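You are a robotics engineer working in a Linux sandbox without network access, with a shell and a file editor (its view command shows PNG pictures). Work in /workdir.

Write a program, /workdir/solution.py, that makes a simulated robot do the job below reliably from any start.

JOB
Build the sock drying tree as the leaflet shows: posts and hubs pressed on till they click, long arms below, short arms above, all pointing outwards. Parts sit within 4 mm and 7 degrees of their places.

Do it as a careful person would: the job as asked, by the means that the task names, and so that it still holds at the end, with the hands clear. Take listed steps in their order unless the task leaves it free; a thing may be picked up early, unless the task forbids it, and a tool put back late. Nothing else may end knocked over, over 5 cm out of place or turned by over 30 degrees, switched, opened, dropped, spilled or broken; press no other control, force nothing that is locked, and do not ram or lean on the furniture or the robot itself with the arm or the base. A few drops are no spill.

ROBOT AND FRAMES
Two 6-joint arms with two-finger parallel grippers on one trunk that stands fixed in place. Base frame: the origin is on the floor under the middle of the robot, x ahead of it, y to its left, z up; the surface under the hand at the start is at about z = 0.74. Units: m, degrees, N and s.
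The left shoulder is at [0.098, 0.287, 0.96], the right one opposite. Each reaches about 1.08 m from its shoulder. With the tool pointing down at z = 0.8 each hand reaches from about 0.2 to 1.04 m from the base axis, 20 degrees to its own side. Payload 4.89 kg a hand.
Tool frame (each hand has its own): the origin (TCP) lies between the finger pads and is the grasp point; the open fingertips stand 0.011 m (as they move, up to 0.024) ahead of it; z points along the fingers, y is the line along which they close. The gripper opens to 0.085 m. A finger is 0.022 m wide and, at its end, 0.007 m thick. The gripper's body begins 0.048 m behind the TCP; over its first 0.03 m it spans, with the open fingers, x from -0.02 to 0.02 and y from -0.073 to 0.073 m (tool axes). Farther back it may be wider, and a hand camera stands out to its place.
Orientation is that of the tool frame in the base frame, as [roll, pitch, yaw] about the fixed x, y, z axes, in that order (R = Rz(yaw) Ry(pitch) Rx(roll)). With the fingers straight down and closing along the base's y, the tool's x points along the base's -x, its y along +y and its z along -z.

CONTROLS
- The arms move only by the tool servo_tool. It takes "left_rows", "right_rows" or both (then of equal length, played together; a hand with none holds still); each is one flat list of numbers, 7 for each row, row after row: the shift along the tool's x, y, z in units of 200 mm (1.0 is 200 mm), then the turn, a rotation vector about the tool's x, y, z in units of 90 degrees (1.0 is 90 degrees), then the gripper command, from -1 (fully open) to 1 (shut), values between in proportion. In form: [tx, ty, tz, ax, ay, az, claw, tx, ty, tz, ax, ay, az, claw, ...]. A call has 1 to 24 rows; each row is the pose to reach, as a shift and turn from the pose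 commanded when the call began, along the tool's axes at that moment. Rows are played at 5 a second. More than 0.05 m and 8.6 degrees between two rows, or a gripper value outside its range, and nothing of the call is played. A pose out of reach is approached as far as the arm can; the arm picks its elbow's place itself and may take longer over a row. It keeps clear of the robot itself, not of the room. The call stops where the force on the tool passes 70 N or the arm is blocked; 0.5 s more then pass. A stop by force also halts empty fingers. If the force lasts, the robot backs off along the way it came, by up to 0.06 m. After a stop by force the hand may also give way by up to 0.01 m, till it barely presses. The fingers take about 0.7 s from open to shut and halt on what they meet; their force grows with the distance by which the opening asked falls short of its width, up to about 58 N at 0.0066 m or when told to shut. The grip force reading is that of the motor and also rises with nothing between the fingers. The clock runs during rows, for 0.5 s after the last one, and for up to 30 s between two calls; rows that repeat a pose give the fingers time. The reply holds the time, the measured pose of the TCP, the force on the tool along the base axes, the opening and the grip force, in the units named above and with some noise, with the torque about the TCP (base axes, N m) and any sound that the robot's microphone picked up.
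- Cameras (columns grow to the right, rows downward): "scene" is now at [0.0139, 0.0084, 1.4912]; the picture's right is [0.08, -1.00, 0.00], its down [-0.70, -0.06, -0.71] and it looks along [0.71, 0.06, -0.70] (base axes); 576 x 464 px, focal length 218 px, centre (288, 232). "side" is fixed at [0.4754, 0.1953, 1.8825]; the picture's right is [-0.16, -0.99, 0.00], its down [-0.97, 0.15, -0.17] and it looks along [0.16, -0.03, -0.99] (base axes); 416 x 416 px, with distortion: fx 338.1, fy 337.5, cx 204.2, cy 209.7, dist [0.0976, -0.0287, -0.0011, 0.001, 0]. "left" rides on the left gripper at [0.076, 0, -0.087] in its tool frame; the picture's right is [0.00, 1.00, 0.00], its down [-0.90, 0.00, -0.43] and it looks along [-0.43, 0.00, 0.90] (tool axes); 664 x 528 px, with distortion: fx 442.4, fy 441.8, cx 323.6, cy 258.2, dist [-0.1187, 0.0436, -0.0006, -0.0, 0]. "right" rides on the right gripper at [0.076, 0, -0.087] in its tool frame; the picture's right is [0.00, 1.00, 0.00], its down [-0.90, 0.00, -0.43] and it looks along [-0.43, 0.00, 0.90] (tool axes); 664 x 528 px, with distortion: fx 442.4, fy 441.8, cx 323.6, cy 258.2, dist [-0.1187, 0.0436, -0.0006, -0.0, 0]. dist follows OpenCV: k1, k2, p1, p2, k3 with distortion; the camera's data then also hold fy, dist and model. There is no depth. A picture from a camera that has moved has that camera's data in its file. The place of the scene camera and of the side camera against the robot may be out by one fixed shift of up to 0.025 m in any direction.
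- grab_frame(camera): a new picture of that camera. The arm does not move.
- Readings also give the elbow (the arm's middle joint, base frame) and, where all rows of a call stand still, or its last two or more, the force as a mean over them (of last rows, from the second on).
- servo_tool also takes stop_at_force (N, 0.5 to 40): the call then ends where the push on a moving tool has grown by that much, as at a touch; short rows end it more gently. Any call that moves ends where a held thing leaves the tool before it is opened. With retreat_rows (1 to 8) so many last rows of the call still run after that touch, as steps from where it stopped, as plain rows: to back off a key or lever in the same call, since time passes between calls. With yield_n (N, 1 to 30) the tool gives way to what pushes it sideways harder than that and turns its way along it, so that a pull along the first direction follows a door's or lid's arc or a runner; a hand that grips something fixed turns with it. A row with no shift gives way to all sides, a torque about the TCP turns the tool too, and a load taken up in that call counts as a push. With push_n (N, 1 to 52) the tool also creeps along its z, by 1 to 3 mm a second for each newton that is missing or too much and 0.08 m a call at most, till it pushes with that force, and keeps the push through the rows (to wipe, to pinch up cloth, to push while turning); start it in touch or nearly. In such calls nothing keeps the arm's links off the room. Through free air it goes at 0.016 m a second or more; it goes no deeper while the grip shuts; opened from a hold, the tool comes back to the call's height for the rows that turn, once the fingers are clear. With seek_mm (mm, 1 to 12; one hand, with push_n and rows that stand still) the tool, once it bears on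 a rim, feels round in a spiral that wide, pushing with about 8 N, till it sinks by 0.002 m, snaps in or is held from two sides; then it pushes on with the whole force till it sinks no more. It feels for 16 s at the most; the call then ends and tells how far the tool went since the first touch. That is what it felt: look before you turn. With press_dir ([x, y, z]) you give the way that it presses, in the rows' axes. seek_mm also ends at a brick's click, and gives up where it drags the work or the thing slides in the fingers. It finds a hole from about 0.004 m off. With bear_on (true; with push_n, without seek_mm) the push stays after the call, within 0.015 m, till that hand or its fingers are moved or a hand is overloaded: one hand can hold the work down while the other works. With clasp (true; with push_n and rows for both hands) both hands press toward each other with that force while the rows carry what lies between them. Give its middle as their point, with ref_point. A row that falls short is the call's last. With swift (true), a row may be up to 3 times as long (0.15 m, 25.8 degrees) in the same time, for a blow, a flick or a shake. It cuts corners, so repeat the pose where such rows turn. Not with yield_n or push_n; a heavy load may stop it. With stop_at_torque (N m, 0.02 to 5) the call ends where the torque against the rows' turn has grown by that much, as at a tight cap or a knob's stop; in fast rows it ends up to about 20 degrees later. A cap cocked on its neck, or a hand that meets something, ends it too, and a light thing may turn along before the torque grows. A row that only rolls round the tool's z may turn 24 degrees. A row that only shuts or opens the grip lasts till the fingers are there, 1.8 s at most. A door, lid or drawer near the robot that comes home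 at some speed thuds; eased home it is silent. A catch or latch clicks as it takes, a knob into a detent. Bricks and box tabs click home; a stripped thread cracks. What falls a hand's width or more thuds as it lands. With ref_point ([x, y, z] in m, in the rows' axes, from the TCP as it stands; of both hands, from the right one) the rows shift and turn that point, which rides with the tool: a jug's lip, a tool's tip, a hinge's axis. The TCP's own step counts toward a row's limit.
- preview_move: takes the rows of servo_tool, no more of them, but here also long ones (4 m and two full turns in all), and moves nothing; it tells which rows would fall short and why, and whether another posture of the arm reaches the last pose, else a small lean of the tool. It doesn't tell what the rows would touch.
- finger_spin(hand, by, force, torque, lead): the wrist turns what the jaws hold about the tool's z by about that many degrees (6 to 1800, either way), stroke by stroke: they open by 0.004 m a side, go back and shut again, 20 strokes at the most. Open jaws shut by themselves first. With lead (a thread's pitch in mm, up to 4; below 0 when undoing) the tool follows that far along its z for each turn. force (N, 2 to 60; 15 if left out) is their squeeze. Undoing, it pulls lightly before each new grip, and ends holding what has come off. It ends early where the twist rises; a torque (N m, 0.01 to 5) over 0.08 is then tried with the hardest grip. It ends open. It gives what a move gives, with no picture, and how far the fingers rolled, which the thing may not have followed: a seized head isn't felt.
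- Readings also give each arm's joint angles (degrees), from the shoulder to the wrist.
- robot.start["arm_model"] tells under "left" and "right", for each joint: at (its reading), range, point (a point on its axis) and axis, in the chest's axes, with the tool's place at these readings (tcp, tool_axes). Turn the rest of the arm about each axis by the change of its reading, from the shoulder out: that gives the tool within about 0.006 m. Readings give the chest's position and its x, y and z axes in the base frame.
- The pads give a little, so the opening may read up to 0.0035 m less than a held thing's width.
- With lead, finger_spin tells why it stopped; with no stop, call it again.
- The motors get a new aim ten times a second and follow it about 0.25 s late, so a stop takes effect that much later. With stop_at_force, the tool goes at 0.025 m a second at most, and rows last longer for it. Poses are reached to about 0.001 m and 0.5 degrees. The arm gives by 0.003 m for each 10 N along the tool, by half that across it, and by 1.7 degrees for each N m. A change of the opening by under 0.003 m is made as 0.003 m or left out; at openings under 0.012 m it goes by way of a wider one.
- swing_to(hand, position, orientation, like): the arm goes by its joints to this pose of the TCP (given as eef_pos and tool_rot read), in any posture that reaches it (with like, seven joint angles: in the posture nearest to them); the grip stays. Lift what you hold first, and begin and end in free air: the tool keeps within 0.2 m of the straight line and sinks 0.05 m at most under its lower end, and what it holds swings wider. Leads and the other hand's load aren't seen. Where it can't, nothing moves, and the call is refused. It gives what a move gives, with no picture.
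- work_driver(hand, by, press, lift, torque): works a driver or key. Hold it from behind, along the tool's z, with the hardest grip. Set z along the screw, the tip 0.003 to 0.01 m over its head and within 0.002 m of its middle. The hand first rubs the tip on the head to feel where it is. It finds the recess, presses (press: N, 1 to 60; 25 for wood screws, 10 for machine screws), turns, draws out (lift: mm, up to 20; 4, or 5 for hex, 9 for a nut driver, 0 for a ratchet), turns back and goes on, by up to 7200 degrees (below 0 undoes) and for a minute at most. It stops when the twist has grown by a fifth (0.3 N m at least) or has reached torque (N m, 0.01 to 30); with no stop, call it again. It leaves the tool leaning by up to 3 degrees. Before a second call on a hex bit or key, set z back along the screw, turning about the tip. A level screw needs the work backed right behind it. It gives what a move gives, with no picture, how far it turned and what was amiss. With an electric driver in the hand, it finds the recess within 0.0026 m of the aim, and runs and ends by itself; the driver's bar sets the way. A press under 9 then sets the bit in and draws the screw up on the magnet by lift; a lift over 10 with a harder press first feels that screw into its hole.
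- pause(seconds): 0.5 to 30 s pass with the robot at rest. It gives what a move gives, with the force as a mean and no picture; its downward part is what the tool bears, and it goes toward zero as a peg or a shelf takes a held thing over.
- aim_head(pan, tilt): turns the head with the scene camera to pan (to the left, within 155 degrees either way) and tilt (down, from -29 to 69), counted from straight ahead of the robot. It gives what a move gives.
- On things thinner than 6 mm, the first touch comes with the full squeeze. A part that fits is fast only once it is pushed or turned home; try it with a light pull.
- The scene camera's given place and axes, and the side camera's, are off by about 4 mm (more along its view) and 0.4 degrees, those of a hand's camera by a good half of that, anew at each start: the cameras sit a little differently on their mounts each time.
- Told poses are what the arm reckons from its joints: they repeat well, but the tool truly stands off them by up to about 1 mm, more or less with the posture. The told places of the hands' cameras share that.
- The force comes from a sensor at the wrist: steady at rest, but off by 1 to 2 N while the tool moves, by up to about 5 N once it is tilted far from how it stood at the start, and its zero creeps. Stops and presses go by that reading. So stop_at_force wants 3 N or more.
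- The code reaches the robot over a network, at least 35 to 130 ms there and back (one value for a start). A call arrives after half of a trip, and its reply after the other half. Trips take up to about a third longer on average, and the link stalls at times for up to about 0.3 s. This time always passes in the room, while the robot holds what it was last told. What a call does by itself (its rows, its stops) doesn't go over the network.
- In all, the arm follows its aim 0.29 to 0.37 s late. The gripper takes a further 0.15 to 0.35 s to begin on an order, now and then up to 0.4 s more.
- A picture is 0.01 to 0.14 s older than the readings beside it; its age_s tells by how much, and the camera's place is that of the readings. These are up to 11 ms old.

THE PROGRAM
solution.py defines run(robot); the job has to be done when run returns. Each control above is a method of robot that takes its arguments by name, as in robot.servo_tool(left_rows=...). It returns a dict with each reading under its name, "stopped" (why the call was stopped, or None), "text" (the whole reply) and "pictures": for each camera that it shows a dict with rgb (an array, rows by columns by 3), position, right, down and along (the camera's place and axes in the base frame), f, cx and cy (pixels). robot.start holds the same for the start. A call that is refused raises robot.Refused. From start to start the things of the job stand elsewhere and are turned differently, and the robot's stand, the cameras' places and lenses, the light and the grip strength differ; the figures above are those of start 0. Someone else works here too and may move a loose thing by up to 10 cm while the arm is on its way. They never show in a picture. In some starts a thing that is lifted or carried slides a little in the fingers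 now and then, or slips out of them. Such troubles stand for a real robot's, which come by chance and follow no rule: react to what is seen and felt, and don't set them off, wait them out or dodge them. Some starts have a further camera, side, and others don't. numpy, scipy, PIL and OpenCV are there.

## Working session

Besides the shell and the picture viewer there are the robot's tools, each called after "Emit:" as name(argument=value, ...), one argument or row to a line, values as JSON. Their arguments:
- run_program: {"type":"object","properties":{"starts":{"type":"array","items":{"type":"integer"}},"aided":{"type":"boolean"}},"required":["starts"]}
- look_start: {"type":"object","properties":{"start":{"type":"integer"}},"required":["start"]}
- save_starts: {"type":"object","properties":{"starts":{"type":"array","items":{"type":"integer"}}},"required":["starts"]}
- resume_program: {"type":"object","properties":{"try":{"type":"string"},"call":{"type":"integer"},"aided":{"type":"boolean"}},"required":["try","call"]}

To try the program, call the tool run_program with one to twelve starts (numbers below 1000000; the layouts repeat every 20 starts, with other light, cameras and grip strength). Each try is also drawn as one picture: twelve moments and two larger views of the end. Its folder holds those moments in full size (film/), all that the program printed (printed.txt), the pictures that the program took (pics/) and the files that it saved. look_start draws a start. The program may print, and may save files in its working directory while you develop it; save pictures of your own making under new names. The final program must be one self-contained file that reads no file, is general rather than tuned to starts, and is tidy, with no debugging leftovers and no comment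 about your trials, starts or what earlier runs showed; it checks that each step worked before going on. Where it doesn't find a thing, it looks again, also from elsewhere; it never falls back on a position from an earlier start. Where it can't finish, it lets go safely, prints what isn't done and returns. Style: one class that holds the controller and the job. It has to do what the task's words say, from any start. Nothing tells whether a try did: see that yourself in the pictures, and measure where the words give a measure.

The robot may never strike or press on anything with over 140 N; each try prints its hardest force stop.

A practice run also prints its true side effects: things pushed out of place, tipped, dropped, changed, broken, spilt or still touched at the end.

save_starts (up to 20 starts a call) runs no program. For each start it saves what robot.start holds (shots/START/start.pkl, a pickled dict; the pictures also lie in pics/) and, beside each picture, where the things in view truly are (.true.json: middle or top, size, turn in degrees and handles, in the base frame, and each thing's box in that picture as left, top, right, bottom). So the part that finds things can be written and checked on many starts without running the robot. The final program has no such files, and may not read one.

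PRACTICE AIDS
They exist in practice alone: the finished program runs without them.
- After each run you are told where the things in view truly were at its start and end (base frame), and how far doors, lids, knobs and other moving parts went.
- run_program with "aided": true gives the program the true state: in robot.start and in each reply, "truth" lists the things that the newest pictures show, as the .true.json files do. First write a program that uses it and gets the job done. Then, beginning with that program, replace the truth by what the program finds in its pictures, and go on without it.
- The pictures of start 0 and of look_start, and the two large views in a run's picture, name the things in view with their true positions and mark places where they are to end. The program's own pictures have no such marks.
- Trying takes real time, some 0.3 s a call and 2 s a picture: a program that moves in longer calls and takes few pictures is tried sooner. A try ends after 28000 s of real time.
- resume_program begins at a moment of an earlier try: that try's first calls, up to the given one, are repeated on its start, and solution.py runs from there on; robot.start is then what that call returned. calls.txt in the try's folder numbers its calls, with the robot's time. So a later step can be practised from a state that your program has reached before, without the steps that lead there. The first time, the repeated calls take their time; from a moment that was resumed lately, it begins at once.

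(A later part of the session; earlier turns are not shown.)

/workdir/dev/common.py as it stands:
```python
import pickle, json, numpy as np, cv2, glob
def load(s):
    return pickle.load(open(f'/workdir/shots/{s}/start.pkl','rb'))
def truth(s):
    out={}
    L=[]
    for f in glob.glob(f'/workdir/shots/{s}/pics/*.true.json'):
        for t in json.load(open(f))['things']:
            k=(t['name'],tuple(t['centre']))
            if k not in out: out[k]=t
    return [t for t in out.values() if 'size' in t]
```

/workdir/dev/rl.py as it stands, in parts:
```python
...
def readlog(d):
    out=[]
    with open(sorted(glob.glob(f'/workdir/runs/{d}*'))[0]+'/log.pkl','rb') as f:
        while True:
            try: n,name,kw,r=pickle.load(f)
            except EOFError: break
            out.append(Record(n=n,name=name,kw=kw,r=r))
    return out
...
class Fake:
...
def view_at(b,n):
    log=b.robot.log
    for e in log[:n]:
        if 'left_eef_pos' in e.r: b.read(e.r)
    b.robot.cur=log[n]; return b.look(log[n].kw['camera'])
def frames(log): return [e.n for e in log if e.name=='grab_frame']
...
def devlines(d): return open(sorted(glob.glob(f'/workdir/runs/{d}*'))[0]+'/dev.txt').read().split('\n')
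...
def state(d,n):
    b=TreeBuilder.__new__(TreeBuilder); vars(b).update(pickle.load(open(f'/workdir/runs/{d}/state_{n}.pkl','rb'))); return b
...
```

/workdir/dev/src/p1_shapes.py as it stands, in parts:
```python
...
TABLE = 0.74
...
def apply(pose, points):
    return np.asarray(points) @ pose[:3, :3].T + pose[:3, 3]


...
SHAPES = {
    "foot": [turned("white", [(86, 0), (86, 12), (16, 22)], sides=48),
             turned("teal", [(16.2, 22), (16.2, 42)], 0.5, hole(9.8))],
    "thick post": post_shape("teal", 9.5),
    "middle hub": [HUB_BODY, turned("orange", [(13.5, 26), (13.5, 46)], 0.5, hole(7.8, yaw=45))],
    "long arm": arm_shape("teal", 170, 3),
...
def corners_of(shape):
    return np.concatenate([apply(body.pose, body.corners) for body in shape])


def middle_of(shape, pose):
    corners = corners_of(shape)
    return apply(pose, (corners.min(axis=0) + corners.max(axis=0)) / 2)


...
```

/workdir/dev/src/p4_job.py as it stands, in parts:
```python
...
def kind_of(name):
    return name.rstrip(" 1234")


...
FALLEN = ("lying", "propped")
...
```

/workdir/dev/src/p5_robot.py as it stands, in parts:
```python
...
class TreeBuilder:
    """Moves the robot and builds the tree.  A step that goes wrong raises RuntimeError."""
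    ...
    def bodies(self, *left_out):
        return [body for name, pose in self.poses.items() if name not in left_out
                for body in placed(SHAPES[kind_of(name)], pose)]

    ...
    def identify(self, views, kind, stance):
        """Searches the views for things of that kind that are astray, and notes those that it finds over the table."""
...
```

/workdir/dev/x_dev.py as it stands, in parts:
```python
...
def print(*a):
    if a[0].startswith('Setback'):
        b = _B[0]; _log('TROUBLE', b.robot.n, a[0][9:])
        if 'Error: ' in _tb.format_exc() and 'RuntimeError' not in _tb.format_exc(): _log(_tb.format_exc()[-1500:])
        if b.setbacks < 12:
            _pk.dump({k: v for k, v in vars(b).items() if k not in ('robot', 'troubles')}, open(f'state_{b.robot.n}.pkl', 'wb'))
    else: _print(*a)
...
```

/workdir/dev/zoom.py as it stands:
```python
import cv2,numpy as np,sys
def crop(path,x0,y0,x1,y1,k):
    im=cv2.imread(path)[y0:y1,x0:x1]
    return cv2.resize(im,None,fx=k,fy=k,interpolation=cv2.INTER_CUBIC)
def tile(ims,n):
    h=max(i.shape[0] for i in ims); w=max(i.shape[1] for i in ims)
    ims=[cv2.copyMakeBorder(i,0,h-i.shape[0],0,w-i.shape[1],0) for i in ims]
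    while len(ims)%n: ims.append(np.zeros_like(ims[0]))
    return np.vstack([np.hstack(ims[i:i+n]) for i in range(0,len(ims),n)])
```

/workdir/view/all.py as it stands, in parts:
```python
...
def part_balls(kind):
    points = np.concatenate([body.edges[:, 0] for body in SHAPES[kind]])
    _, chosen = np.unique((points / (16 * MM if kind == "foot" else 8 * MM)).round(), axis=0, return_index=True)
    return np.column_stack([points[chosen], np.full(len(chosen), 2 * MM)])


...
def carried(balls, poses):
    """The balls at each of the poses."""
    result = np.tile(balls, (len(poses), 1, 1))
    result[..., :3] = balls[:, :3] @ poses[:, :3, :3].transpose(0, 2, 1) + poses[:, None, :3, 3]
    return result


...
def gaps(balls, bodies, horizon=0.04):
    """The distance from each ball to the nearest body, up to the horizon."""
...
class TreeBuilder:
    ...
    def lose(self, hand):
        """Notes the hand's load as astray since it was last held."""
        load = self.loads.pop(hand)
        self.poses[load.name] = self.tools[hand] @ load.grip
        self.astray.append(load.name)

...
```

```bash
cd /workdir; cat dev/src/p1*.py; cat dev/t43.py; cat dev/rl.py; cat dev/wrap.py; cat dev/x_dev.py
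```

```text
"""Builds the sock drying tree of the leaflet with a two-armed robot.

Order of work: foot, thick post, middle hub, four long arms, thin post, knob hub, four short arms.
Every part has a shape made of convex solids.  The hand cameras find the parts by fitting these
shapes to their pictures, and the same shapes keep the hands' routes clear.  Poses are 4 x 4
matrices in the base frame, lengths are metres and angles degrees unless a name says otherwise.
"""
from contextlib import suppress
from functools import lru_cache
from itertools import product
from types import SimpleNamespace as Record

import cv2
import numpy as np
from scipy import ndimage
from scipy.optimize import linear_sum_assignment
from scipy.spatial import ConvexHull
from scipy.spatial.distance import cdist
from scipy.spatial.transform import Rotation

MM = 0.001
TABLE = 0.74
HANDS = ("left", "right")
FULL_OPENING = 0.085


# ---------------------------------------------------------------------------------------------
# Poses
# ---------------------------------------------------------------------------------------------

def frame(x=0.0, y=0.0, z=0.0, roll=0.0, pitch=0.0, yaw=0.0):
    pose = np.eye(4)
    pose[:3, :3] = Rotation.from_euler("xyz", [roll, pitch, yaw], degrees=True).as_matrix()
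    pose[:3, 3] = x, y, z
    return pose


def twist(values):
    """The pose given by a shift and a rotation vector in radians."""
    pose = np.eye(4)
    pose[:3, :3] = cv2.Rodrigues(np.array(values[3:], float))[0]
    pose[:3, 3] = values[:3]
    return pose


def untwist(pose):
    return np.append(pose[:3, 3], Rotation.from_matrix(pose[:3, :3]).as_rotvec())


def inverse(pose):
    return np.linalg.inv(pose)


def apply(pose, points):
    return np.asarray(points) @ pose[:3, :3].T + pose[:3, 3]


def shifted(pose, x=0.0, y=0.0, z=0.0):
    """The pose moved along the base axes."""
    result = pose.copy()
    result[:3, 3] += x, y, z
    return result


def unit(vectors):
    return vectors / np.maximum(np.linalg.norm(vectors, axis=-1, keepdims=True), 1e-12)


def yaw_of(pose):
    return np.degrees(np.arctan2(pose[1, 0], pose[0, 0]))


def distance(a, b):
    return np.linalg.norm(a[:3, 3] - b[:3, 3])


def angle(a, b):
    cosine = (np.trace(a[:3, :3].T @ b[:3, :3]) - 1) / 2
    return np.degrees(np.arccos(np.clip(cosine, -1, 1)))


UP = np.array([0.0, 0.0, 1.0])
DOWN = frame(pitch=180)
PADS = frame(z=0.007)          # the middle of the fingers' hold on a part, in the tool frame


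def swung(grip, pitch):
    """A held part's pose in the tool frame after it has turned that far between the pads."""
    return PADS @ frame(pitch=pitch) @ inverse(PADS) @ grip


# ---------------------------------------------------------------------------------------------
# Shapes (drawn in millimetres)
# ---------------------------------------------------------------------------------------------

def edge_samples(start, end, normal_a, normal_b, spacing=2 * MM):
    """Points along an edge: place, direction and the normals of the faces that meet there."""
    count = max(1, round(np.linalg.norm(end - start) / spacing))
    places = start + np.outer((np.arange(count) + 0.5) / count, end - start)
    return np.stack(np.broadcast_arrays(places, unit(end - start), normal_a, normal_b), axis=1)


def solid(paint, corners, rounding=0.0, rims=(), roof=None):
    """A convex body with rounded edges.

    rims are lines on its top that have shade to their left.  A round body has a roof, the last
    stretch of its profile, given as a line's equation in radius and height above the middle.
    """
    corners = np.array(corners, float) * MM
    middle, half = (corners.max(0) + corners.min(0)) / 2, np.ptp(corners, axis=0) / 2
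    core = middle + (corners - middle) * (1 - rounding * MM / half)
    hull = ConvexHull(core)
    normals = hull.equations[:, :3]
    edges = [edge_samples(*core[np.delete(hull.simplices[i], k)], normals[i], normals[j])
             for i, neighbours in enumerate(hull.neighbors) for k, j in enumerate(neighbours)
             if j > i and normals[i] @ normals[j] < 0.99999]
    lines = [np.column_stack([np.array(rim) * MM, [corners[:, 2].max()] * 2]) for rim in rims]
    rims = [edge_samples(start, end, UP, np.cross(UP, unit(end - start)), MM) for start, end in lines]
    planes = np.unique(hull.equations.round(7), axis=0) - [0, 0, 0, rounding * MM]
    return Record(paint=paint, pose=np.eye(4), corners=corners, middle=middle, half=half,
                  is_round=roof is not None, roof=roof or (0, 0, -1), rounding=rounding * MM, planes=planes,
                  edges=np.concatenate(edges), rims=np.concatenate([np.zeros((0, 4, 3)), *rims]))


def hole(half, x=0.0, y=0.0, yaw=0.0):
    """The rims of a square hole."""
    return [apply(frame(x, y, yaw=yaw + side), [[half, 1 - half, 0], [half, half - 1, 0]])[:, :2]
            for side in range(0, 360, 90)]


def box(paint, xs, ys, zs, rounding=0.0, rims=()):
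    return solid(paint, list(product(xs, ys, zs)), rounding, rims)


def square(paint, profile):
    """A body of square section; the profile lists (half width, height)."""
    return solid(paint, [(x, y, z) for size, z in profile for x in (-size, size) for y in (-size, size)])


def turned(paint, profile, rounding=0.0, rims=(), sides=32):
    """A round body; the profile lists (radius, height)."""
    angles = np.arange(sides) * 2 * np.pi / sides
    spread = 1 + (np.pi / sides) ** 2 / 3
    corners = [(r * spread * np.cos(a), r * spread * np.sin(a), z) for r, z in profile for a in angles]
    before, top = (np.array(profile[-2:]) - [0, (profile[0][1] + profile[-1][1]) / 2]) * MM
    normal = unit((top - before)[::-1] * [1, -1])
    return solid(paint, corners, rounding, rims, roof=(*normal, -normal @ top))


def placed(shape, pose):
    return [Record(**{**vars(body), "pose": pose @ body.pose}) for body in shape]


def arm_shape(paint, length, clips):
    """Bar, peg and slotted clips.  The origin is at the peg's tip and x points outwards."""
    return ([box(paint, (-4.5, length), (-6, 6), (21, 34), 1.0, [((-3.8, -4.5), (-3.8, 4.5))]),
             square(paint, [(3.5, 0), (4.5, 2), (4.5, 21)])]
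            + [box(paint, (x - 6, x + 6), (-10, 10), (0, 21), 0.2) for x in length - 12 - 45 * np.arange(clips)])


def post_shape(band, half):
    return [square("wood", [(half, 30), (half, 96), (half - 1.5, 100)]),
            square(band, [(half - 1.5, 0), (half, 4), (half, 30)])]


HOLE_RADIUS = 21.5
HUB_BODY = box("white", (-29.5, 29.5), (-29.5, 29.5), (0, 26), 2.0,
               [rim for x, y in ((1, 0), (0, 1), (-1, 0), (0, -1))
                for rim in hole(4.75, x * HOLE_RADIUS, y * HOLE_RADIUS)])
SHAPES = {
    "foot": [turned("white", [(86, 0), (86, 12), (16, 22)], sides=48),
             turned("teal", [(16.2, 22), (16.2, 42)], 0.5, hole(9.8))],
    "thick post": post_shape("teal", 9.5),
    "middle hub": [HUB_BODY, turned("orange", [(13.5, 26), (13.5, 46)], 0.5, hole(7.8, yaw=45))],
    "long arm": arm_shape("teal", 170, 3),
    "thin post": post_shape("orange", 7.5),
    "knob hub": [HUB_BODY, turned("black", [(9, 32), (12.2, 42), (12.2, 49), (11, 51.3), (9, 52)]),
                 turned("black", [(12, 26), (9, 32)])],
    "short arm": arm_shape("orange", 120, 2),
    "holder": [box("wood", (-60, 60), (-25, 25), (0, 24), 1.5)],
}
IN_HOLDER = {"thick post": frame(-32 * MM), "thin post": frame(32 * MM)}


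def corners_of(shape):
    return np.concatenate([apply(body.pose, body.corners) for body in shape])


def middle_of(shape, pose):
    corners = corners_of(shape)
    return apply(pose, (corners.min(axis=0) + corners.max(axis=0)) / 2)


def resting(shape, roll, pitch=0):
    """The pose in which the shape, turned like that, touches a level top with its middle over the origin."""
    corners = apply(frame(roll=roll, pitch=pitch), corners_of(shape))
    low, high = corners.min(axis=0), corners.max(axis=0)
    return frame(*-(low + high)[:2] / 2, -low[2], roll=roll, pitch=pitch)


def gripper_shape(opening):
    """The fingers and the palm as the hand's camera sees them, in the tool frame."""
    gap, tip = opening / 2 / MM, fingertip(opening) / MM
    links = [(7, [(gap + 5, tip - 7), (gap + 13, tip - 7), (gap + 24, tip - 46), (gap + 5, tip - 46)]),
             (15, [(gap + 20, tip - 48), (gap + 33, tip - 45), (74, -68), (70, -85), (45, -85)]),
             (19, [(gap + 1, tip - 44), (gap + 12, tip - 40), (gap + 24, tip - 46), (30, -85), (6, -85)])]
    shape = [box("black", (-14, 14), (-42, 42), (-90, -50))]
    for side in (-1, 1):
        shape.append(box("black", (-11.5, 11.5), (side * gap, side * (gap + 8)), (tip - 39, tip - 1)))
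        shape += [solid("black", [(x, side * y, z) for x in (-half, half) for y, z in outline])
                  for half, outline in links]
    return shape


def fingertip(opening):
    """How far the fingertips stand ahead of the TCP; they swing on links 57 mm long."""
    return np.sqrt(0.057 ** 2 - (opening / 2 - 0.006) ** 2) - 0.033

# replay searches after troubles: candidates with merit against the truth
from rl import *
import rl
d=sys.argv[1]; L=readlog(d); lines=devlines(d)
tr=[int(l.split()[1]) for l in lines if l.startswith('TROUBLE')]
ids=[(int(m[1]),m[2]) for l in lines if (m:=re.match(r'\s*\[(\d+)\] identify ([a-z ]+\d?) \[',l))]
b0=state(d,tr[0])
for n in tr[:int(sys.argv[2]) if len(sys.argv)>2 else 99]:
    nxt=[(m,name) for m,name in ids if m>n and not any(n<t<m for t in tr)]
    if not nxt or not os.path.exists(f'/workdir/runs/{d}/state_{n}.pkl'): continue
    m,name=nxt[0]; name=name.strip(); b=state(d,n); b.robot=Fake(L); b.table_edge=b0.table_edge; kind=kind_of(name)
    for h in list(b.loads): b.lose(h)
    if name not in b.astray: b.astray.append(name)
    fr=[k for k in frames(L) if n<k<=m]; fr=fr[-3:] if len(fr)<=4 else fr[3:][-8:]
    views=[view_at(b,k) for k in fr]; out=[]
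    def refine(*a):
        r=TreeBuilder.refine(b,*a); out.append(r); return r
    b.refine=refine; b.identify(views,kind,True)
    T=[np.array(t['centre']) for e in L[n:m+8] for t in e.r.get('truth') or [] if t['name']==kind]
    print(d,n,m,name,len(views)); seen=[]
    for r in sorted(out,key=lambda r:-r.merit):
        c=middle_of(SHAPES[kind],r.pose)
        if r.is_good and r.in_sight>.25 and all(np.linalg.norm(c-s)>.01 for s in seen):
            seen.append(c); e=min([np.linalg.norm(c-t) for t in T],default=9)
            print('   ','TRUE ' if e<.025 else 'false',f'{e:.3f}',c.round(3),f'sc {r.score:.2f} f {r.found:.2f} v {r.in_sight:.2f} sup {r.support:.0f} edge {map_value(b.table_edge,[c])[0]:.3f}')
# replay helpers
import sys,pickle,time,glob,json; sys.path.insert(0,'/workdir/dev')
import os; os.environ['OMP_NUM_THREADS']=os.environ['OPENBLAS_NUM_THREADS']='1'
_src=''.join(open(f).read() for f in sorted(glob.glob('/workdir/dev/src/p[1-9]*.py'))); open('/workdir/view/all.py','w').write(_src); exec(compile(_src,'/workdir/view/all.py','exec'))
from zoom import tile
from common import load,truth
np.set_printoptions(precision=4,suppress=True,linewidth=200)
def readlog(d):
    out=[]
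    with open(sorted(glob.glob(f'/workdir/runs/{d}*'))[0]+'/log.pkl','rb') as f:
        while True:
            try: n,name,kw,r=pickle.load(f)
            except EOFError: break
            out.append(Record(n=n,name=name,kw=kw,r=r))
    return out
def dec(r):
    r=dict(r)
    if r.get('pictures'): r['pictures']={k:{**p,'rgb':cv2.imdecode(p['rgb'],1)} for k,p in r['pictures'].items()}
    return r
class Fake:
    Refused=KeyError
    def __init__(s,log): s.log=log; s.start=dec(log[0].r)
    def grab_frame(s,camera): return dec(s.cur.r)
def builder(log): return TreeBuilder(Fake(log))
def view_at(b,n):
    log=b.robot.log
    for e in log[:n]:
        if 'left_eef_pos' in e.r: b.read(e.r)
    b.robot.cur=log[n]; return b.look(log[n].kw['camera'])
def frames(log): return [e.n for e in log if e.name=='grab_frame']
def bgr(v): return np.clip(v.rgb[:,:,::-1]*(0.6+0.4*v.usable[...,None])*1.15,0,255).astype(np.uint8)
def over(v,shape,others=(),k=3,crop=True):
    e=visible_edges(v,shape,list(others)); im=cv2.resize(bgr(v),None,fx=k,fy=k,interpolation=cv2.INTER_CUBIC)
    if not len(e.place): return im
    m=match_edges(v,e,2); uv=project(v,e.place)
    for u,o,w in zip(uv,m.offset,m.weight): cv2.circle(im,tuple(np.round((u+.5)*k-.5).astype(int)),1,(0,255,0) if abs(o)<1 and w>.2 else (255,0,255),-1)
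    lo=np.clip((uv.min(0)-12)*k,0,None).astype(int); hi=((uv.max(0)+12)*k).astype(int)
    return im[lo[1]:hi[1],lo[0]:hi[0]] if crop else im
def fitto(im,w,h):
    k=min(w/im.shape[1],h/im.shape[0]); return cv2.resize(im,None,fx=k,fy=k,interpolation=cv2.INTER_AREA)
def ps(p): return np.r_[p[:3,3]*1000,Rotation.from_matrix(p[:3,:3]).as_euler('xyz',degrees=True)].round(2)
def pm(v):
    col=dict(teal=(255,255,0),orange=(0,128,255),wood=(0,0,160),white=(255,255,255),black=(255,0,255),table=(0,80,0))
    return (sum(v.paints[k][...,None]*np.array(c) for k,c in col.items())*(0.4+0.6*v.usable[...,None])).clip(0,255).astype(np.uint8)
NAME={'round foot':'foot','post holder':'holder'}
def true_pose(t):
    k=NAME.get(t['name'],t['name']); c=t['centre']; yaw=t.get('yaw',0)
    if k in('knob hub','thin post'): yaw+=45
    p=frame(c[0],c[1],c[2]-t['size'][2]/2,yaw=yaw)
    if k=='long arm': p=p@frame(-0.08275)
    if k=='short arm': p=p@frame(-0.05775)
    return k,p
import re
def devlines(d): return open(sorted(glob.glob(f'/workdir/runs/{d}*'))[0]+'/dev.txt').read().split('\n')
def seats_of(d,L,upto=10**9):
    out={}
    for l in devlines(d):
        m=re.match(r'\s*\[(\d+)\] calibrate .*\[([^\[]*)\]\s*$',l)
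        if m:
            v=eval(m[2]); h=L[int(m[1])].kw['camera']
            if int(m[1])<=upto: out[h]=out.get(h,np.eye(4))@frame(*np.array(v[:3])*MM,*v[3:])
    return out
def events(d,what):
    out=[]
    for l in devlines(d):
        m=re.match(r'\s*\[(\d+)\] '+what+r' ([a-z ]+\d?) \[([^\]]*)\] sc (\S+) f (\S+)',l)
        if m: v=eval(m[3]); out.append(Record(n=int(m[1]),name=m[2].strip(),pose=frame(*np.array(v[:3])*MM,*v[3:]),v=v,sc=float(m[4]),f=float(m[5])))
    return out

def set_mounts(b,d,L,upto=10**9):
    if not hasattr(b,'m0'): b.m0=dict(b.mounts)
    c=seats_of(d,L,upto); b.calibrated=dict(c); b.mounts={h:b.m0[h]@c.get(h,np.eye(4)) for h in HANDS}
def state(d,n):
    b=TreeBuilder.__new__(TreeBuilder); vars(b).update(pickle.load(open(f'/workdir/runs/{d}/state_{n}.pkl','rb'))); return b
def _log(*a): print(*a)
def _ps(p): return ps(p).round(1).tolist()


# ======== DEV WRAPPER ========
import pickle as _pk, time as _time, traceback as _tb
def _log(*a):
    with open('dev.txt','a') as f: f.write(' '.join(map(str,a))+'\n')
class _Proxy:
    def __init__(s, robot):
        s._r = robot; s.start = robot.start; s.Refused = robot.Refused; s.n = 0; s.log = []; s.t = 0; s.truth=robot.start.get('truth')
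        s._keep('start', {}, robot.start)
    def _keep(s, name, kw, r):
        q = dict(r)
        if q.get('pictures'):
            q['pictures'] = {k: {**p, 'rgb': cv2.imencode('.png', p['rgb'])[1]} for k, p in q['pictures'].items()}
        with open('log.pkl', 'ab') as f: _pk.dump((s.n, name, kw, q), f)
    def __getattr__(s, name):
        def call(**kw):
            s.n += 1
            r = getattr(s._r, name)(**kw)
            s._keep(name, kw, r); s.t = r.get('time', s.t)
            if r.get('truth'): s.truth=r['truth']
            if r.get('stopped') or r.get('heard'):
                _log(f'  [{s.n} t={s.t}] stopped={(r.get("stopped") or "")[:110]} heard={r.get("heard")}')
            return r
        return call
def _ps(p): return np.r_[p[:3,3]*1000,Rotation.from_matrix(p[:3,:3]).as_euler('xyz',degrees=True)].round(1).tolist()
_B = []
def _pose(p): return _ps(p)
class Dev(TreeBuilder):
    inject = None
    def pick(s, hand, name, grasp):
        _log(f'[{s.robot.n} t={s.robot.t}] pick', hand, name, grasp); return super().pick(hand, name, grasp)
    def refine(s, *a):
        s.last = super().refine(*a); return s.last
    def locate(s, views, name, focus=None):
        try: super().locate(views, name, focus)
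        finally:
            r = s.last; _log(f'  [{s.robot.n}] sight {name} {_ps(r.pose)} sc {r.score:.2f} f {r.found:.2f} v {r.in_sight:.2f}')
    def identify(s, views, kind, stance):
        before = list(s.astray); super().identify(views, kind, stance)
        for n in before:
            if n not in s.astray: _log(f'  [{s.robot.n}] identify {n} {_ps(s.poses[n])} sc 0 f 0')
    def weigh_up(s, hand, view):
        ld = s.loads[hand]; g = ld.grip; ok = None
        try:
            ok = super().weigh_up(hand, view); return ok
        finally:
            _log(f'  [{s.robot.n}] load {ld.name} {_ps(inverse(PADS) @ ld.grip @ inverse(g) @ PADS)} sc {ok} f 0')
    def calibrate(s, hand):
        m = s.mounts[hand]; super().calibrate(hand)
        if s.mounts[hand] is not m: _log(f'  [{s.robot.n}] calibrate foot {_ps(s.poses["foot"])} sc 0 f 0', _ps(inverse(m) @ s.mounts[hand]))
    def enter(s, hand, home, depth):
        s.home = home; s.npush = 0; return super().enter(hand, home, depth)
    def push(s, hand, force):
        a = s.left_over(hand, s.home); super().push(hand, force)
        _log(f'  [{s.robot.n}] push {force} {s.loads[hand].name} {a*1000:.1f} -> {s.left_over(hand, s.home)*1000:.1f}')
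    def sits(s, name, views):
        r = examine(views, SHAPES[kind_of(name)], s.poses[name], IN_SEAT, s.bodies(name), reaches=(5, 3, 2, 2))
        _log(f'  [{s.robot.n}] sits {name} {_ps(inverse(s.poses[name]) @ r.pose)} sc {r.score:.2f} f {r.found:.2f} v {r.in_sight:.2f}')
        return r.is_good and is_home(r.pose, s.poses[name])
    def choose_site(s):
        r = super().choose_site(); _log('site', _ps(r)); return r
    def choose_spot(s, name, *a):
        w = super().choose_spot(name, *a); _log('spot', name, w and (w.hand, w.grasp, _ps(w.spot), round(w.cost, 2))); return w
    def drag_out(s, name):
        _log(f'[{s.robot.n}] DRAG', name, _ps(s.poses[name])); return super().drag_out(name)
_print = print
def print(*a):
    if a[0].startswith('Setback'):
        b = _B[0]; _log('TROUBLE', b.robot.n, a[0][9:])
        if 'Error: ' in _tb.format_exc() and 'RuntimeError' not in _tb.format_exc(): _log(_tb.format_exc()[-1500:])
        if b.setbacks < 12:
            _pk.dump({k: v for k, v in vars(b).items() if k not in ('robot', 'troubles')}, open(f'state_{b.robot.n}.pkl', 'wb'))
    else: _print(*a)
def run(robot):
    b = Dev(_Proxy(robot)); _B[:] = [b]; t = _time.time(); err = ''
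    try: b.work()
    except Exception as e: err = repr(e); _log(_tb.format_exc()[-1500:])
    _print('real', round(_time.time() - t), 'sim', b.robot.t, 'setbacks', b.setbacks, err)
```

View /workdir/runs/021_start10/film.png

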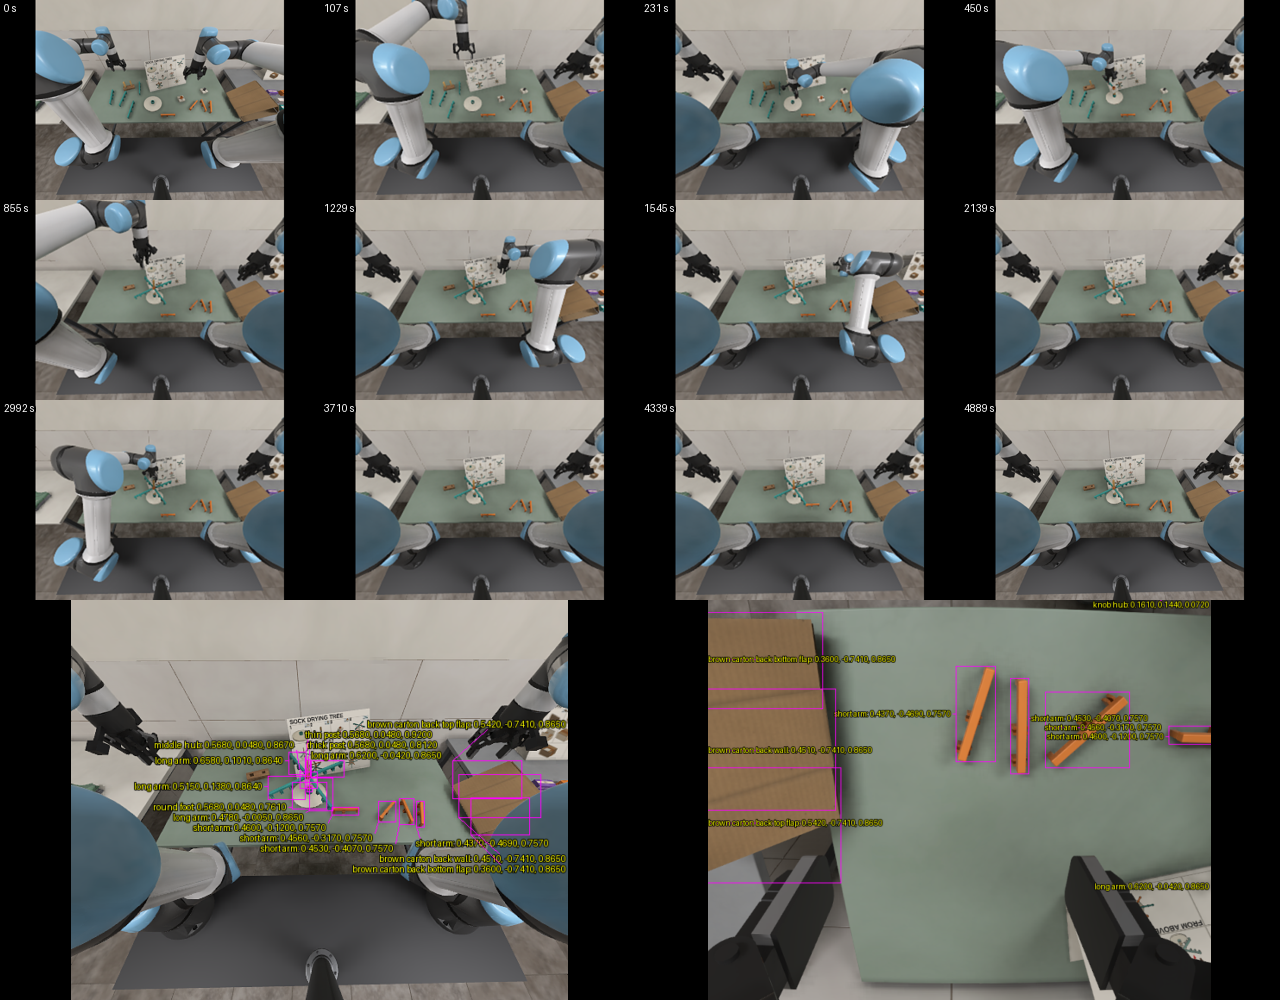

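```bash
cd /workdir/dev; cat > t44.py <<'EOF'
# replay searches after troubles: candidates with merit against the truth
from rl import *
import rl
d=sys.argv[1]; L=readlog(d); lines=devlines(d)
tr=[int(l.split()[1]) for l in lines if l.startswith('TROUBLE')]
ids=[(int(m[1]),m[2]) for l in lines if (m:=re.match(r'\s*\[(\d+)\] identify ([a-z ]+\d?) \[',l))]
have=[n for n in tr if os.path.exists(f'/workdir/runs/{d}/state_{n}.pkl')]
for n in tr:
    nxt=[(m,name) for m,name in ids if m>n and not any(n<t<m for t in tr)]
    if not nxt: continue
    m,name=nxt[0]; name=name.strip(); b=state(d,max(k for k in have if k<=n)); b.robot=Fake(L); kind=kind_of(name)
    if not b.calibrated: continue
    for h in list(b.loads): b.lose(h)
    if name not in b.astray: b.astray.append(name)
    fr=[k for k in frames(L) if n<k<=m]; fr=fr[-3:] if len(fr)<=4 else fr[3:][-8:]
    views=[view_at(b,k) for k in fr]
    T=[np.array(t['centre']) for e in L[n:m+8] for t in e.r.get('truth') or [] if t['name']==kind]
    print(d,n,m,name,len(views),flush=True)
    for stance in FALLEN:
        out=[]
        def refine(*a):
            r=TreeBuilder.refine(b,*a); out.append(r); return r
        if name not in b.astray: break
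        b.refine=refine; b.identify(views,kind,stance); seen=[]
        for r in sorted(out,key=lambda r:-r.merit):
            c=middle_of(SHAPES[kind],r.pose)
            if r.is_good and r.in_sight>.25 and all(np.linalg.norm(c-s)>.01 for s in seen):
                seen.append(c); e=min([np.linalg.norm(c-t) for t in T],default=9)
                balls=carried(part_balls(kind),r.pose[None]); low=apply(r.pose,corners_of(SHAPES[kind]))[:,2].min()-TABLE
                print('   ',stance,'TRUE ' if e<.025 else 'false',f'{e:.3f}',c.round(3),f'sc {r.score:.2f} f {r.found:.2f} v {r.in_sight:.2f} rest {r.rest is not None} low {low:.3f} lean {gaps(balls,b.bodies(name),0.2).min():.3f}',flush=True)
EOF
(timeout 560 python t44.py 021_start10 > ../view/t44_10.txt 2>&1 &) ; for s in 12 13 14 2 5 7 9; do timeout 200 python t44.py 021_start$s; done 2>&1 | tail -80; cat ../view/t44_10.txt
```

```text
021_start12 138 147 thick post 3
    lying TRUE  0.001 [0.721 0.315 0.79 ] sc 0.91 f 0.92 v 1.00 rest True low 0.000 lean 0.033
021_start12 323 353 knob hub 8
    lying false 0.768 [1.149 0.819 0.764] sc 0.84 f 0.53 v 0.79 rest False low -0.008 lean 0.200
    lying TRUE  0.004 [0.926 0.088 0.764] sc 0.62 f 0.71 v 1.00 rest True low 0.000 lean 0.118
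    lying false 0.753 [1.05  0.827 0.77 ] sc 0.61 f 0.55 v 0.54 rest True low 0.000 lean 0.200
021_start12 494 499 short arm 3 1
    lying TRUE  0.001 [ 0.885 -0.042  0.757] sc 0.80 f 0.96 v 1.00 rest True low 0.000 lean 0.079
021_start12 548 557 short arm 3 3
    lying TRUE  0.001 [0.726 0.273 0.757] sc 0.87 f 0.89 v 1.00 rest True low 0.000 lean 0.052
021_start13 61 65 short arm 1 2
    lying TRUE  0.000 [ 0.68  -0.048  0.757] sc 0.87 f 0.95 v 1.00 rest True low 0.000 lean 0.031
021_start13 260 269 long arm 2 3
    lying TRUE  0.001 [0.658 0.26  0.75 ] sc 0.94 f 0.85 v 1.00 rest False low -0.000 lean 0.057
021_start13 277 282 long arm 2 2
    lying TRUE  0.000 [0.659 0.259 0.751] sc 0.97 f 0.92 v 1.00 rest True low 0.000 lean 0.055
021_start13 452 460 short arm 1 2
    lying TRUE  0.001 [ 0.647 -0.065  0.751] sc 0.88 f 0.91 v 0.67 rest True low 0.000 lean 0.036
021_start14 157 166 long arm 2 3
    propped TRUE  0.000 [0.76  0.101 0.828] sc 0.84 f 0.76 v 0.97 rest False low 0.011 lean -0.008
021_start14 371 379 short arm 1 2
    lying TRUE  0.001 [0.845 0.093 0.751] sc 0.92 f 0.77 v 1.00 rest True low 0.000 lean 0.005
021_start14 379 383 short arm 1 2
    lying TRUE  0.001 [0.846 0.093 0.751] sc 0.95 f 0.68 v 1.00 rest True low 0.000 lean 0.005
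021_start14 470 490 foot 6
    lying false 9.000 [0.718 0.052 0.761] sc 0.66 f 0.59 v 1.00 rest True low 0.000 lean 0.002
021_start2 254 261 knob hub 2
    lying TRUE  0.000 [ 0.821 -0.106  0.764] sc 0.83 f 0.96 v 1.00 rest True low 0.000 lean -0.001
    lying false 0.528 [0.332 0.093 0.764] sc 0.71 f 0.59 v 0.90 rest True low 0.000 lean 0.200
021_start2 377 385 short arm 3 2
    lying TRUE  0.001 [ 0.839 -0.21   0.751] sc 0.85 f 0.88 v 0.98 rest True low 0.000 lean 0.047
021_start2 406 415 short arm 3 3
    lying TRUE  0.001 [ 0.738 -0.34   0.751] sc 0.91 f 0.85 v 1.00 rest True low 0.000 lean 0.112
021_start2 443 453 short arm 3 3
    lying TRUE  0.000 [ 0.728 -0.309  0.751] sc 0.93 f 0.87 v 1.00 rest True low 0.000 lean 0.095
021_start5 192 204 long arm 3 3
    lying TRUE  0.000 [0.687 0.335 0.757] sc 0.94 f 0.63 v 1.00 rest True low 0.000 lean 0.016
021_start5 231 242 long arm 3 3
    lying TRUE  0.001 [0.627 0.41  0.757] sc 0.93 f 0.86 v 1.00 rest True low 0.000 lean 0.124
021_start5 343 350 knob hub 2
    lying TRUE  0.001 [ 0.809 -0.347  0.766] sc 0.86 f 0.99 v 1.00 rest True low 0.000 lean 0.041
021_start5 426 432 short arm 4 1
    lying TRUE  0.001 [0.668 0.168 0.751] sc 0.92 f 0.88 v 0.79 rest True low 0.000 lean 0.040
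021_start7 45 49 foot 2
    lying false 9.000 [0.576 0.124 0.761] sc 0.90 f 0.97 v 0.86 rest True low 0.000 lean 0.046
021_start7 204 213 long arm 4 3
    lying TRUE  0.001 [0.62  0.34  0.757] sc 0.95 f 0.87 v 1.00 rest True low 0.000 lean 0.051
021_start7 262 273 long arm 1 3
    lying TRUE  0.001 [0.462 0.117 0.757] sc 0.93 f 0.74 v 1.00 rest False low -0.005 lean 0.000
021_start7 458 467 short arm 4 2
    lying TRUE  0.002 [0.655 0.428 0.757] sc 0.81 f 0.97 v 0.99 rest True low 0.000 lean 0.009
021_start9 253 271 knob hub 3
    lying TRUE  0.002 [0.478 0.044 0.77 ] sc 0.78 f 0.81 v 1.00 rest True low 0.000 lean 0.071
    lying false 0.349 [0.829 0.059 0.764] sc 0.73 f 0.48 v 0.84 rest True low 0.000 lean 0.054
    lying false 0.910 [ 1.094 -0.627  0.77 ] sc 0.67 f 0.53 v 0.96 rest True low 0.000 lean 0.200
021_start9 296 300 knob hub 2
    lying TRUE  0.001 [0.46 0.16 0.77] sc 0.91 f 0.99 v 1.00 rest True low 0.000 lean 0.130
    lying false 0.375 [0.835 0.161 0.764] sc 0.71 f 0.67 v 0.86 rest True low 0.000 lean 0.073
021_start9 303 307 knob hub 2
    lying TRUE  0.001 [0.46 0.16 0.77] sc 0.90 f 0.99 v 1.00 rest True low 0.000 lean 0.130
    lying false 0.366 [0.826 0.166 0.77 ] sc 0.87 f 0.85 v 0.60 rest False low 0.001 lean 0.069
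021_start9 313 321 knob hub 2
    lying TRUE  0.001 [0.46  0.161 0.77 ] sc 0.90 f 0.99 v 1.00 rest True low 0.000 lean 0.130
    lying false 0.374 [0.834 0.167 0.764] sc 0.79 f 0.80 v 0.36 rest True low 0.000 lean 0.073
021_start9 327 335 knob hub 2
    lying TRUE  0.001 [0.46 0.16 0.77] sc 0.91 f 0.97 v 1.00 rest True low 0.000 lean 0.130
    lying false 0.368 [0.828 0.16  0.767] sc 0.72 f 0.71 v 0.85 rest False low 0.001 lean 0.065
021_start9 435 440 short arm 3 1
    propped false 0.058 [ 0.734 -0.035  0.787] sc 0.70 f 0.65 v 0.30 rest False low -0.002 lean 0.018
021_start9 440 443 short arm 3 1
    lying TRUE  0.000 [0.729 0.011 0.751] sc 0.85 f 0.85 v 0.73 rest True low 0.000 lean 0.015
021_start10 228 236 long arm 2 2
    lying TRUE  0.000 [0.564 0.407 0.751] sc 0.96 f 0.90 v 1.00 rest True low 0.000 lean 0.008
021_start10 323 327 long arm 3 2
    lying TRUE  0.000 [0.482 0.342 0.757] sc 0.93 f 0.88 v 1.00 rest True low 0.000 lean 0.071
    lying false 0.045 [0.527 0.338 0.757] sc 0.67 f 0.54 v 1.00 rest True low 0.000 lean 0.051
021_start10 412 422 knob hub 3
    lying false 0.918 [0.346 0.718 0.764] sc 0.87 f 0.98 v 0.62 rest True low 0.000 lean 0.200
    lying false 1.112 [0.817 0.716 0.764] sc 0.69 f 0.82 v 0.40 rest True low 0.000 lean 0.200
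    lying false 1.187 [1.045 0.529 0.764] sc 0.84 f 0.56 v 0.59 rest True low 0.000 lean 0.200
    propped false 0.917 [0.347 0.713 0.766] sc 0.85 f 0.93 v 0.64 rest False low 0.001 lean 0.200
    propped false 1.110 [0.814 0.711 0.768] sc 0.69 f 0.83 v 0.41 rest False low 0.003 lean 0.200
    propped false 1.182 [1.039 0.523 0.766] sc 0.86 f 0.57 v 0.57 rest False low 0.001 lean 0.200
    propped false 0.987 [ 0.739 -0.222  0.784] sc 0.74 f 0.64 v 0.34 rest False low 0.002 lean 0.113
    propped false 0.939 [ 0.726 -0.131  0.77 ] sc 0.76 f 0.48 v 0.77 rest False low 0.004 lean 0.067
    propped false 0.914 [ 0.726 -0.064  0.759] sc 0.70 f 0.51 v 1.00 rest False low -0.006 lean 0.068
    propped false 1.053 [ 0.916 -0.084  0.77 ] sc 0.70 f 0.47 v 0.86 rest False low 0.004 lean 0.200
021_start10 632 636 knob hub 2
    lying false 1.259 [ 1.036 -0.439  0.764] sc 0.92 f 0.89 v 0.30 rest True low 0.000 lean 0.200
    propped false 1.256 [ 1.025 -0.443  0.768] sc 0.89 f 0.97 v 0.27 rest False low 0.002 lean 0.200
021_start10 741 767 knob hub 8
    lying false 1.274 [ 1.034 -0.472  0.766] sc 0.68 f 0.48 v 1.00 rest False low -0.002 lean 0.200
021_start10 822 871 knob hub 8
021_start10 975 1024 knob hub 8
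021_start10 1127 1154 knob hub 8
    lying false 0.957 [0.496 0.711 0.766] sc 0.79 f 0.55 v 1.00 rest True low 0.000 lean 0.200
```

```bash
cd /workdir; grep -n "" runs/021_start9/dev.txt | sed -n '/INJECT 251/,/\[36[0-9]/p' | cut -c1-170 | head -60
```

```text
113:INJECT 251 knob hub
114:  [252 t=549.5] stopped= heard=thud, thud
115:TROUBLE 253 injected drop.
116:  [271] identify knob hub [453.6, 53.1, 769.5, 90.0, 0.0, 70.4] sc 0 f 0
117:spot knob hub ('right', np.int64(18), [434.0, 160.0, 769.5, 90.0, 0.0, 90.0], np.float64(2.74))
118:[271 t=607.0] pick right knob hub 18
119:  [276] sight knob hub [455.6, 54.3, 769.5, 90.0, 0.0, 69.8] sc 0.84 f 0.99 v 1.00
120:  [278] sight knob hub [455.6, 54.1, 769.5, 90.0, 0.0, 69.9] sc 0.82 f 0.99 v 1.00
121:  [284] load knob hub [0.2, 0.2, 0.3, 0.4, -0.1, -0.0] sc True f 0
122:  [287 t=655.8] stopped=stopped in row 9 (right hand): the force on the tool changed by as much as was asked; the commanded pose now l heard=None
123:  [290] sight knob hub [433.8, 160.1, 769.5, 90.0, 0.0, 90.1] sc 0.88 f 0.98 v 1.00
124:spot knob hub ('left', np.int64(28), [460.0, 160.0, 740.0, 0.0, 0.0, 90.0], np.float64(1.23))
125:[290 t=659.0] pick left knob hub 28
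126:  [296] sight knob hub [434.4, 159.9, 769.5, 90.0, 0.0, 91.0] sc 0.46 f 0.43 v 1.00
127:TROUBLE 296 the knob hub is not where it was.
128:  [300] identify knob hub [434.0, 160.0, 769.5, 90.0, 0.0, 90.5] sc 0 f 0
129:spot knob hub ('left', np.int64(28), [460.0, 160.0, 740.0, 0.0, 0.0, 90.0], np.float64(1.23))
130:[300 t=692.7] pick left knob hub 28
131:  [303] sight knob hub [434.4, 160.1, 769.5, 90.0, 0.0, 91.0] sc 0.47 f 0.44 v 1.00
132:TROUBLE 303 the knob hub is not where it was.
133:  [307] identify knob hub [434.2, 160.2, 769.5, 90.0, 0.0, 90.5] sc 0 f 0
134:spot knob hub ('right', np.int64(14), [460.0, 160.0, 740.0, 0.0, 0.0, 90.0], np.float64(2.03))
135:[307 t=717.6] pick right knob hub 14
136:  [313] sight knob hub [433.6, 160.7, 769.5, 90.0, 0.0, 89.6] sc 0.29 f 0.62 v 1.00
137:TROUBLE 313 the knob hub is not where it was.
138:  [321] identify knob hub [434.0, 160.4, 769.5, 90.0, 0.0, 90.6] sc 0 f 0
139:spot knob hub ('right', np.int64(14), [460.0, 160.0, 740.0, 0.0, 0.0, 90.0], np.float64(2.03))
140:[321 t=765.7] pick right knob hub 14
141:  [327] sight knob hub [434.0, 160.4, 769.5, 90.0, 0.0, 89.8] sc 0.29 f 0.59 v 1.00
142:TROUBLE 327 the knob hub is not where it was.
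143:  [335] identify knob hub [434.1, 160.2, 769.5, 90.0, 0.0, 90.3] sc 0 f 0
144:spot knob hub ('right', np.int64(29), [460.0, 160.0, 740.0, 0.0, 0.0, 90.0], np.float64(2.03))
145:[335 t=816.3] pick right knob hub 29
146:  [339] sight knob hub [433.7, 160.5, 769.5, 90.0, 0.0, 90.0] sc 0.72 f 0.80 v 1.00
147:  [341] sight knob hub [434.0, 160.4, 769.5, 90.0, 0.0, 90.1] sc 0.75 f 0.82 v 1.00
148:  [347] load knob hub [-0.1, 0.1, -0.0, -0.1, -0.0, 0.1] sc True f 0
149:  [350 t=861.1] stopped=stopped in row 9 (right hand): the force on the tool changed by as much as was asked; the commanded pose now l heard=None
150:  [353] sight knob hub [460.3, 159.9, 740.0, 0.0, 0.0, 90.0] sc 0.52 f 0.84 v 1.00
151:[353 t=864.3] pick left knob hub 0
152:  [357] sight knob hub [459.8, 160.0, 740.0, 0.0, 0.0, 90.7] sc 0.85 f 1.00 v 1.00
153:  [359] sight knob hub [459.8, 159.9, 740.0, 0.0, 0.0, 90.6] sc 0.84 f 1.00 v 1.00
154:  [365] load knob hub [-0.1, 0.0, 7.0, 0.1, 0.0, -0.2] sc True f 0
```

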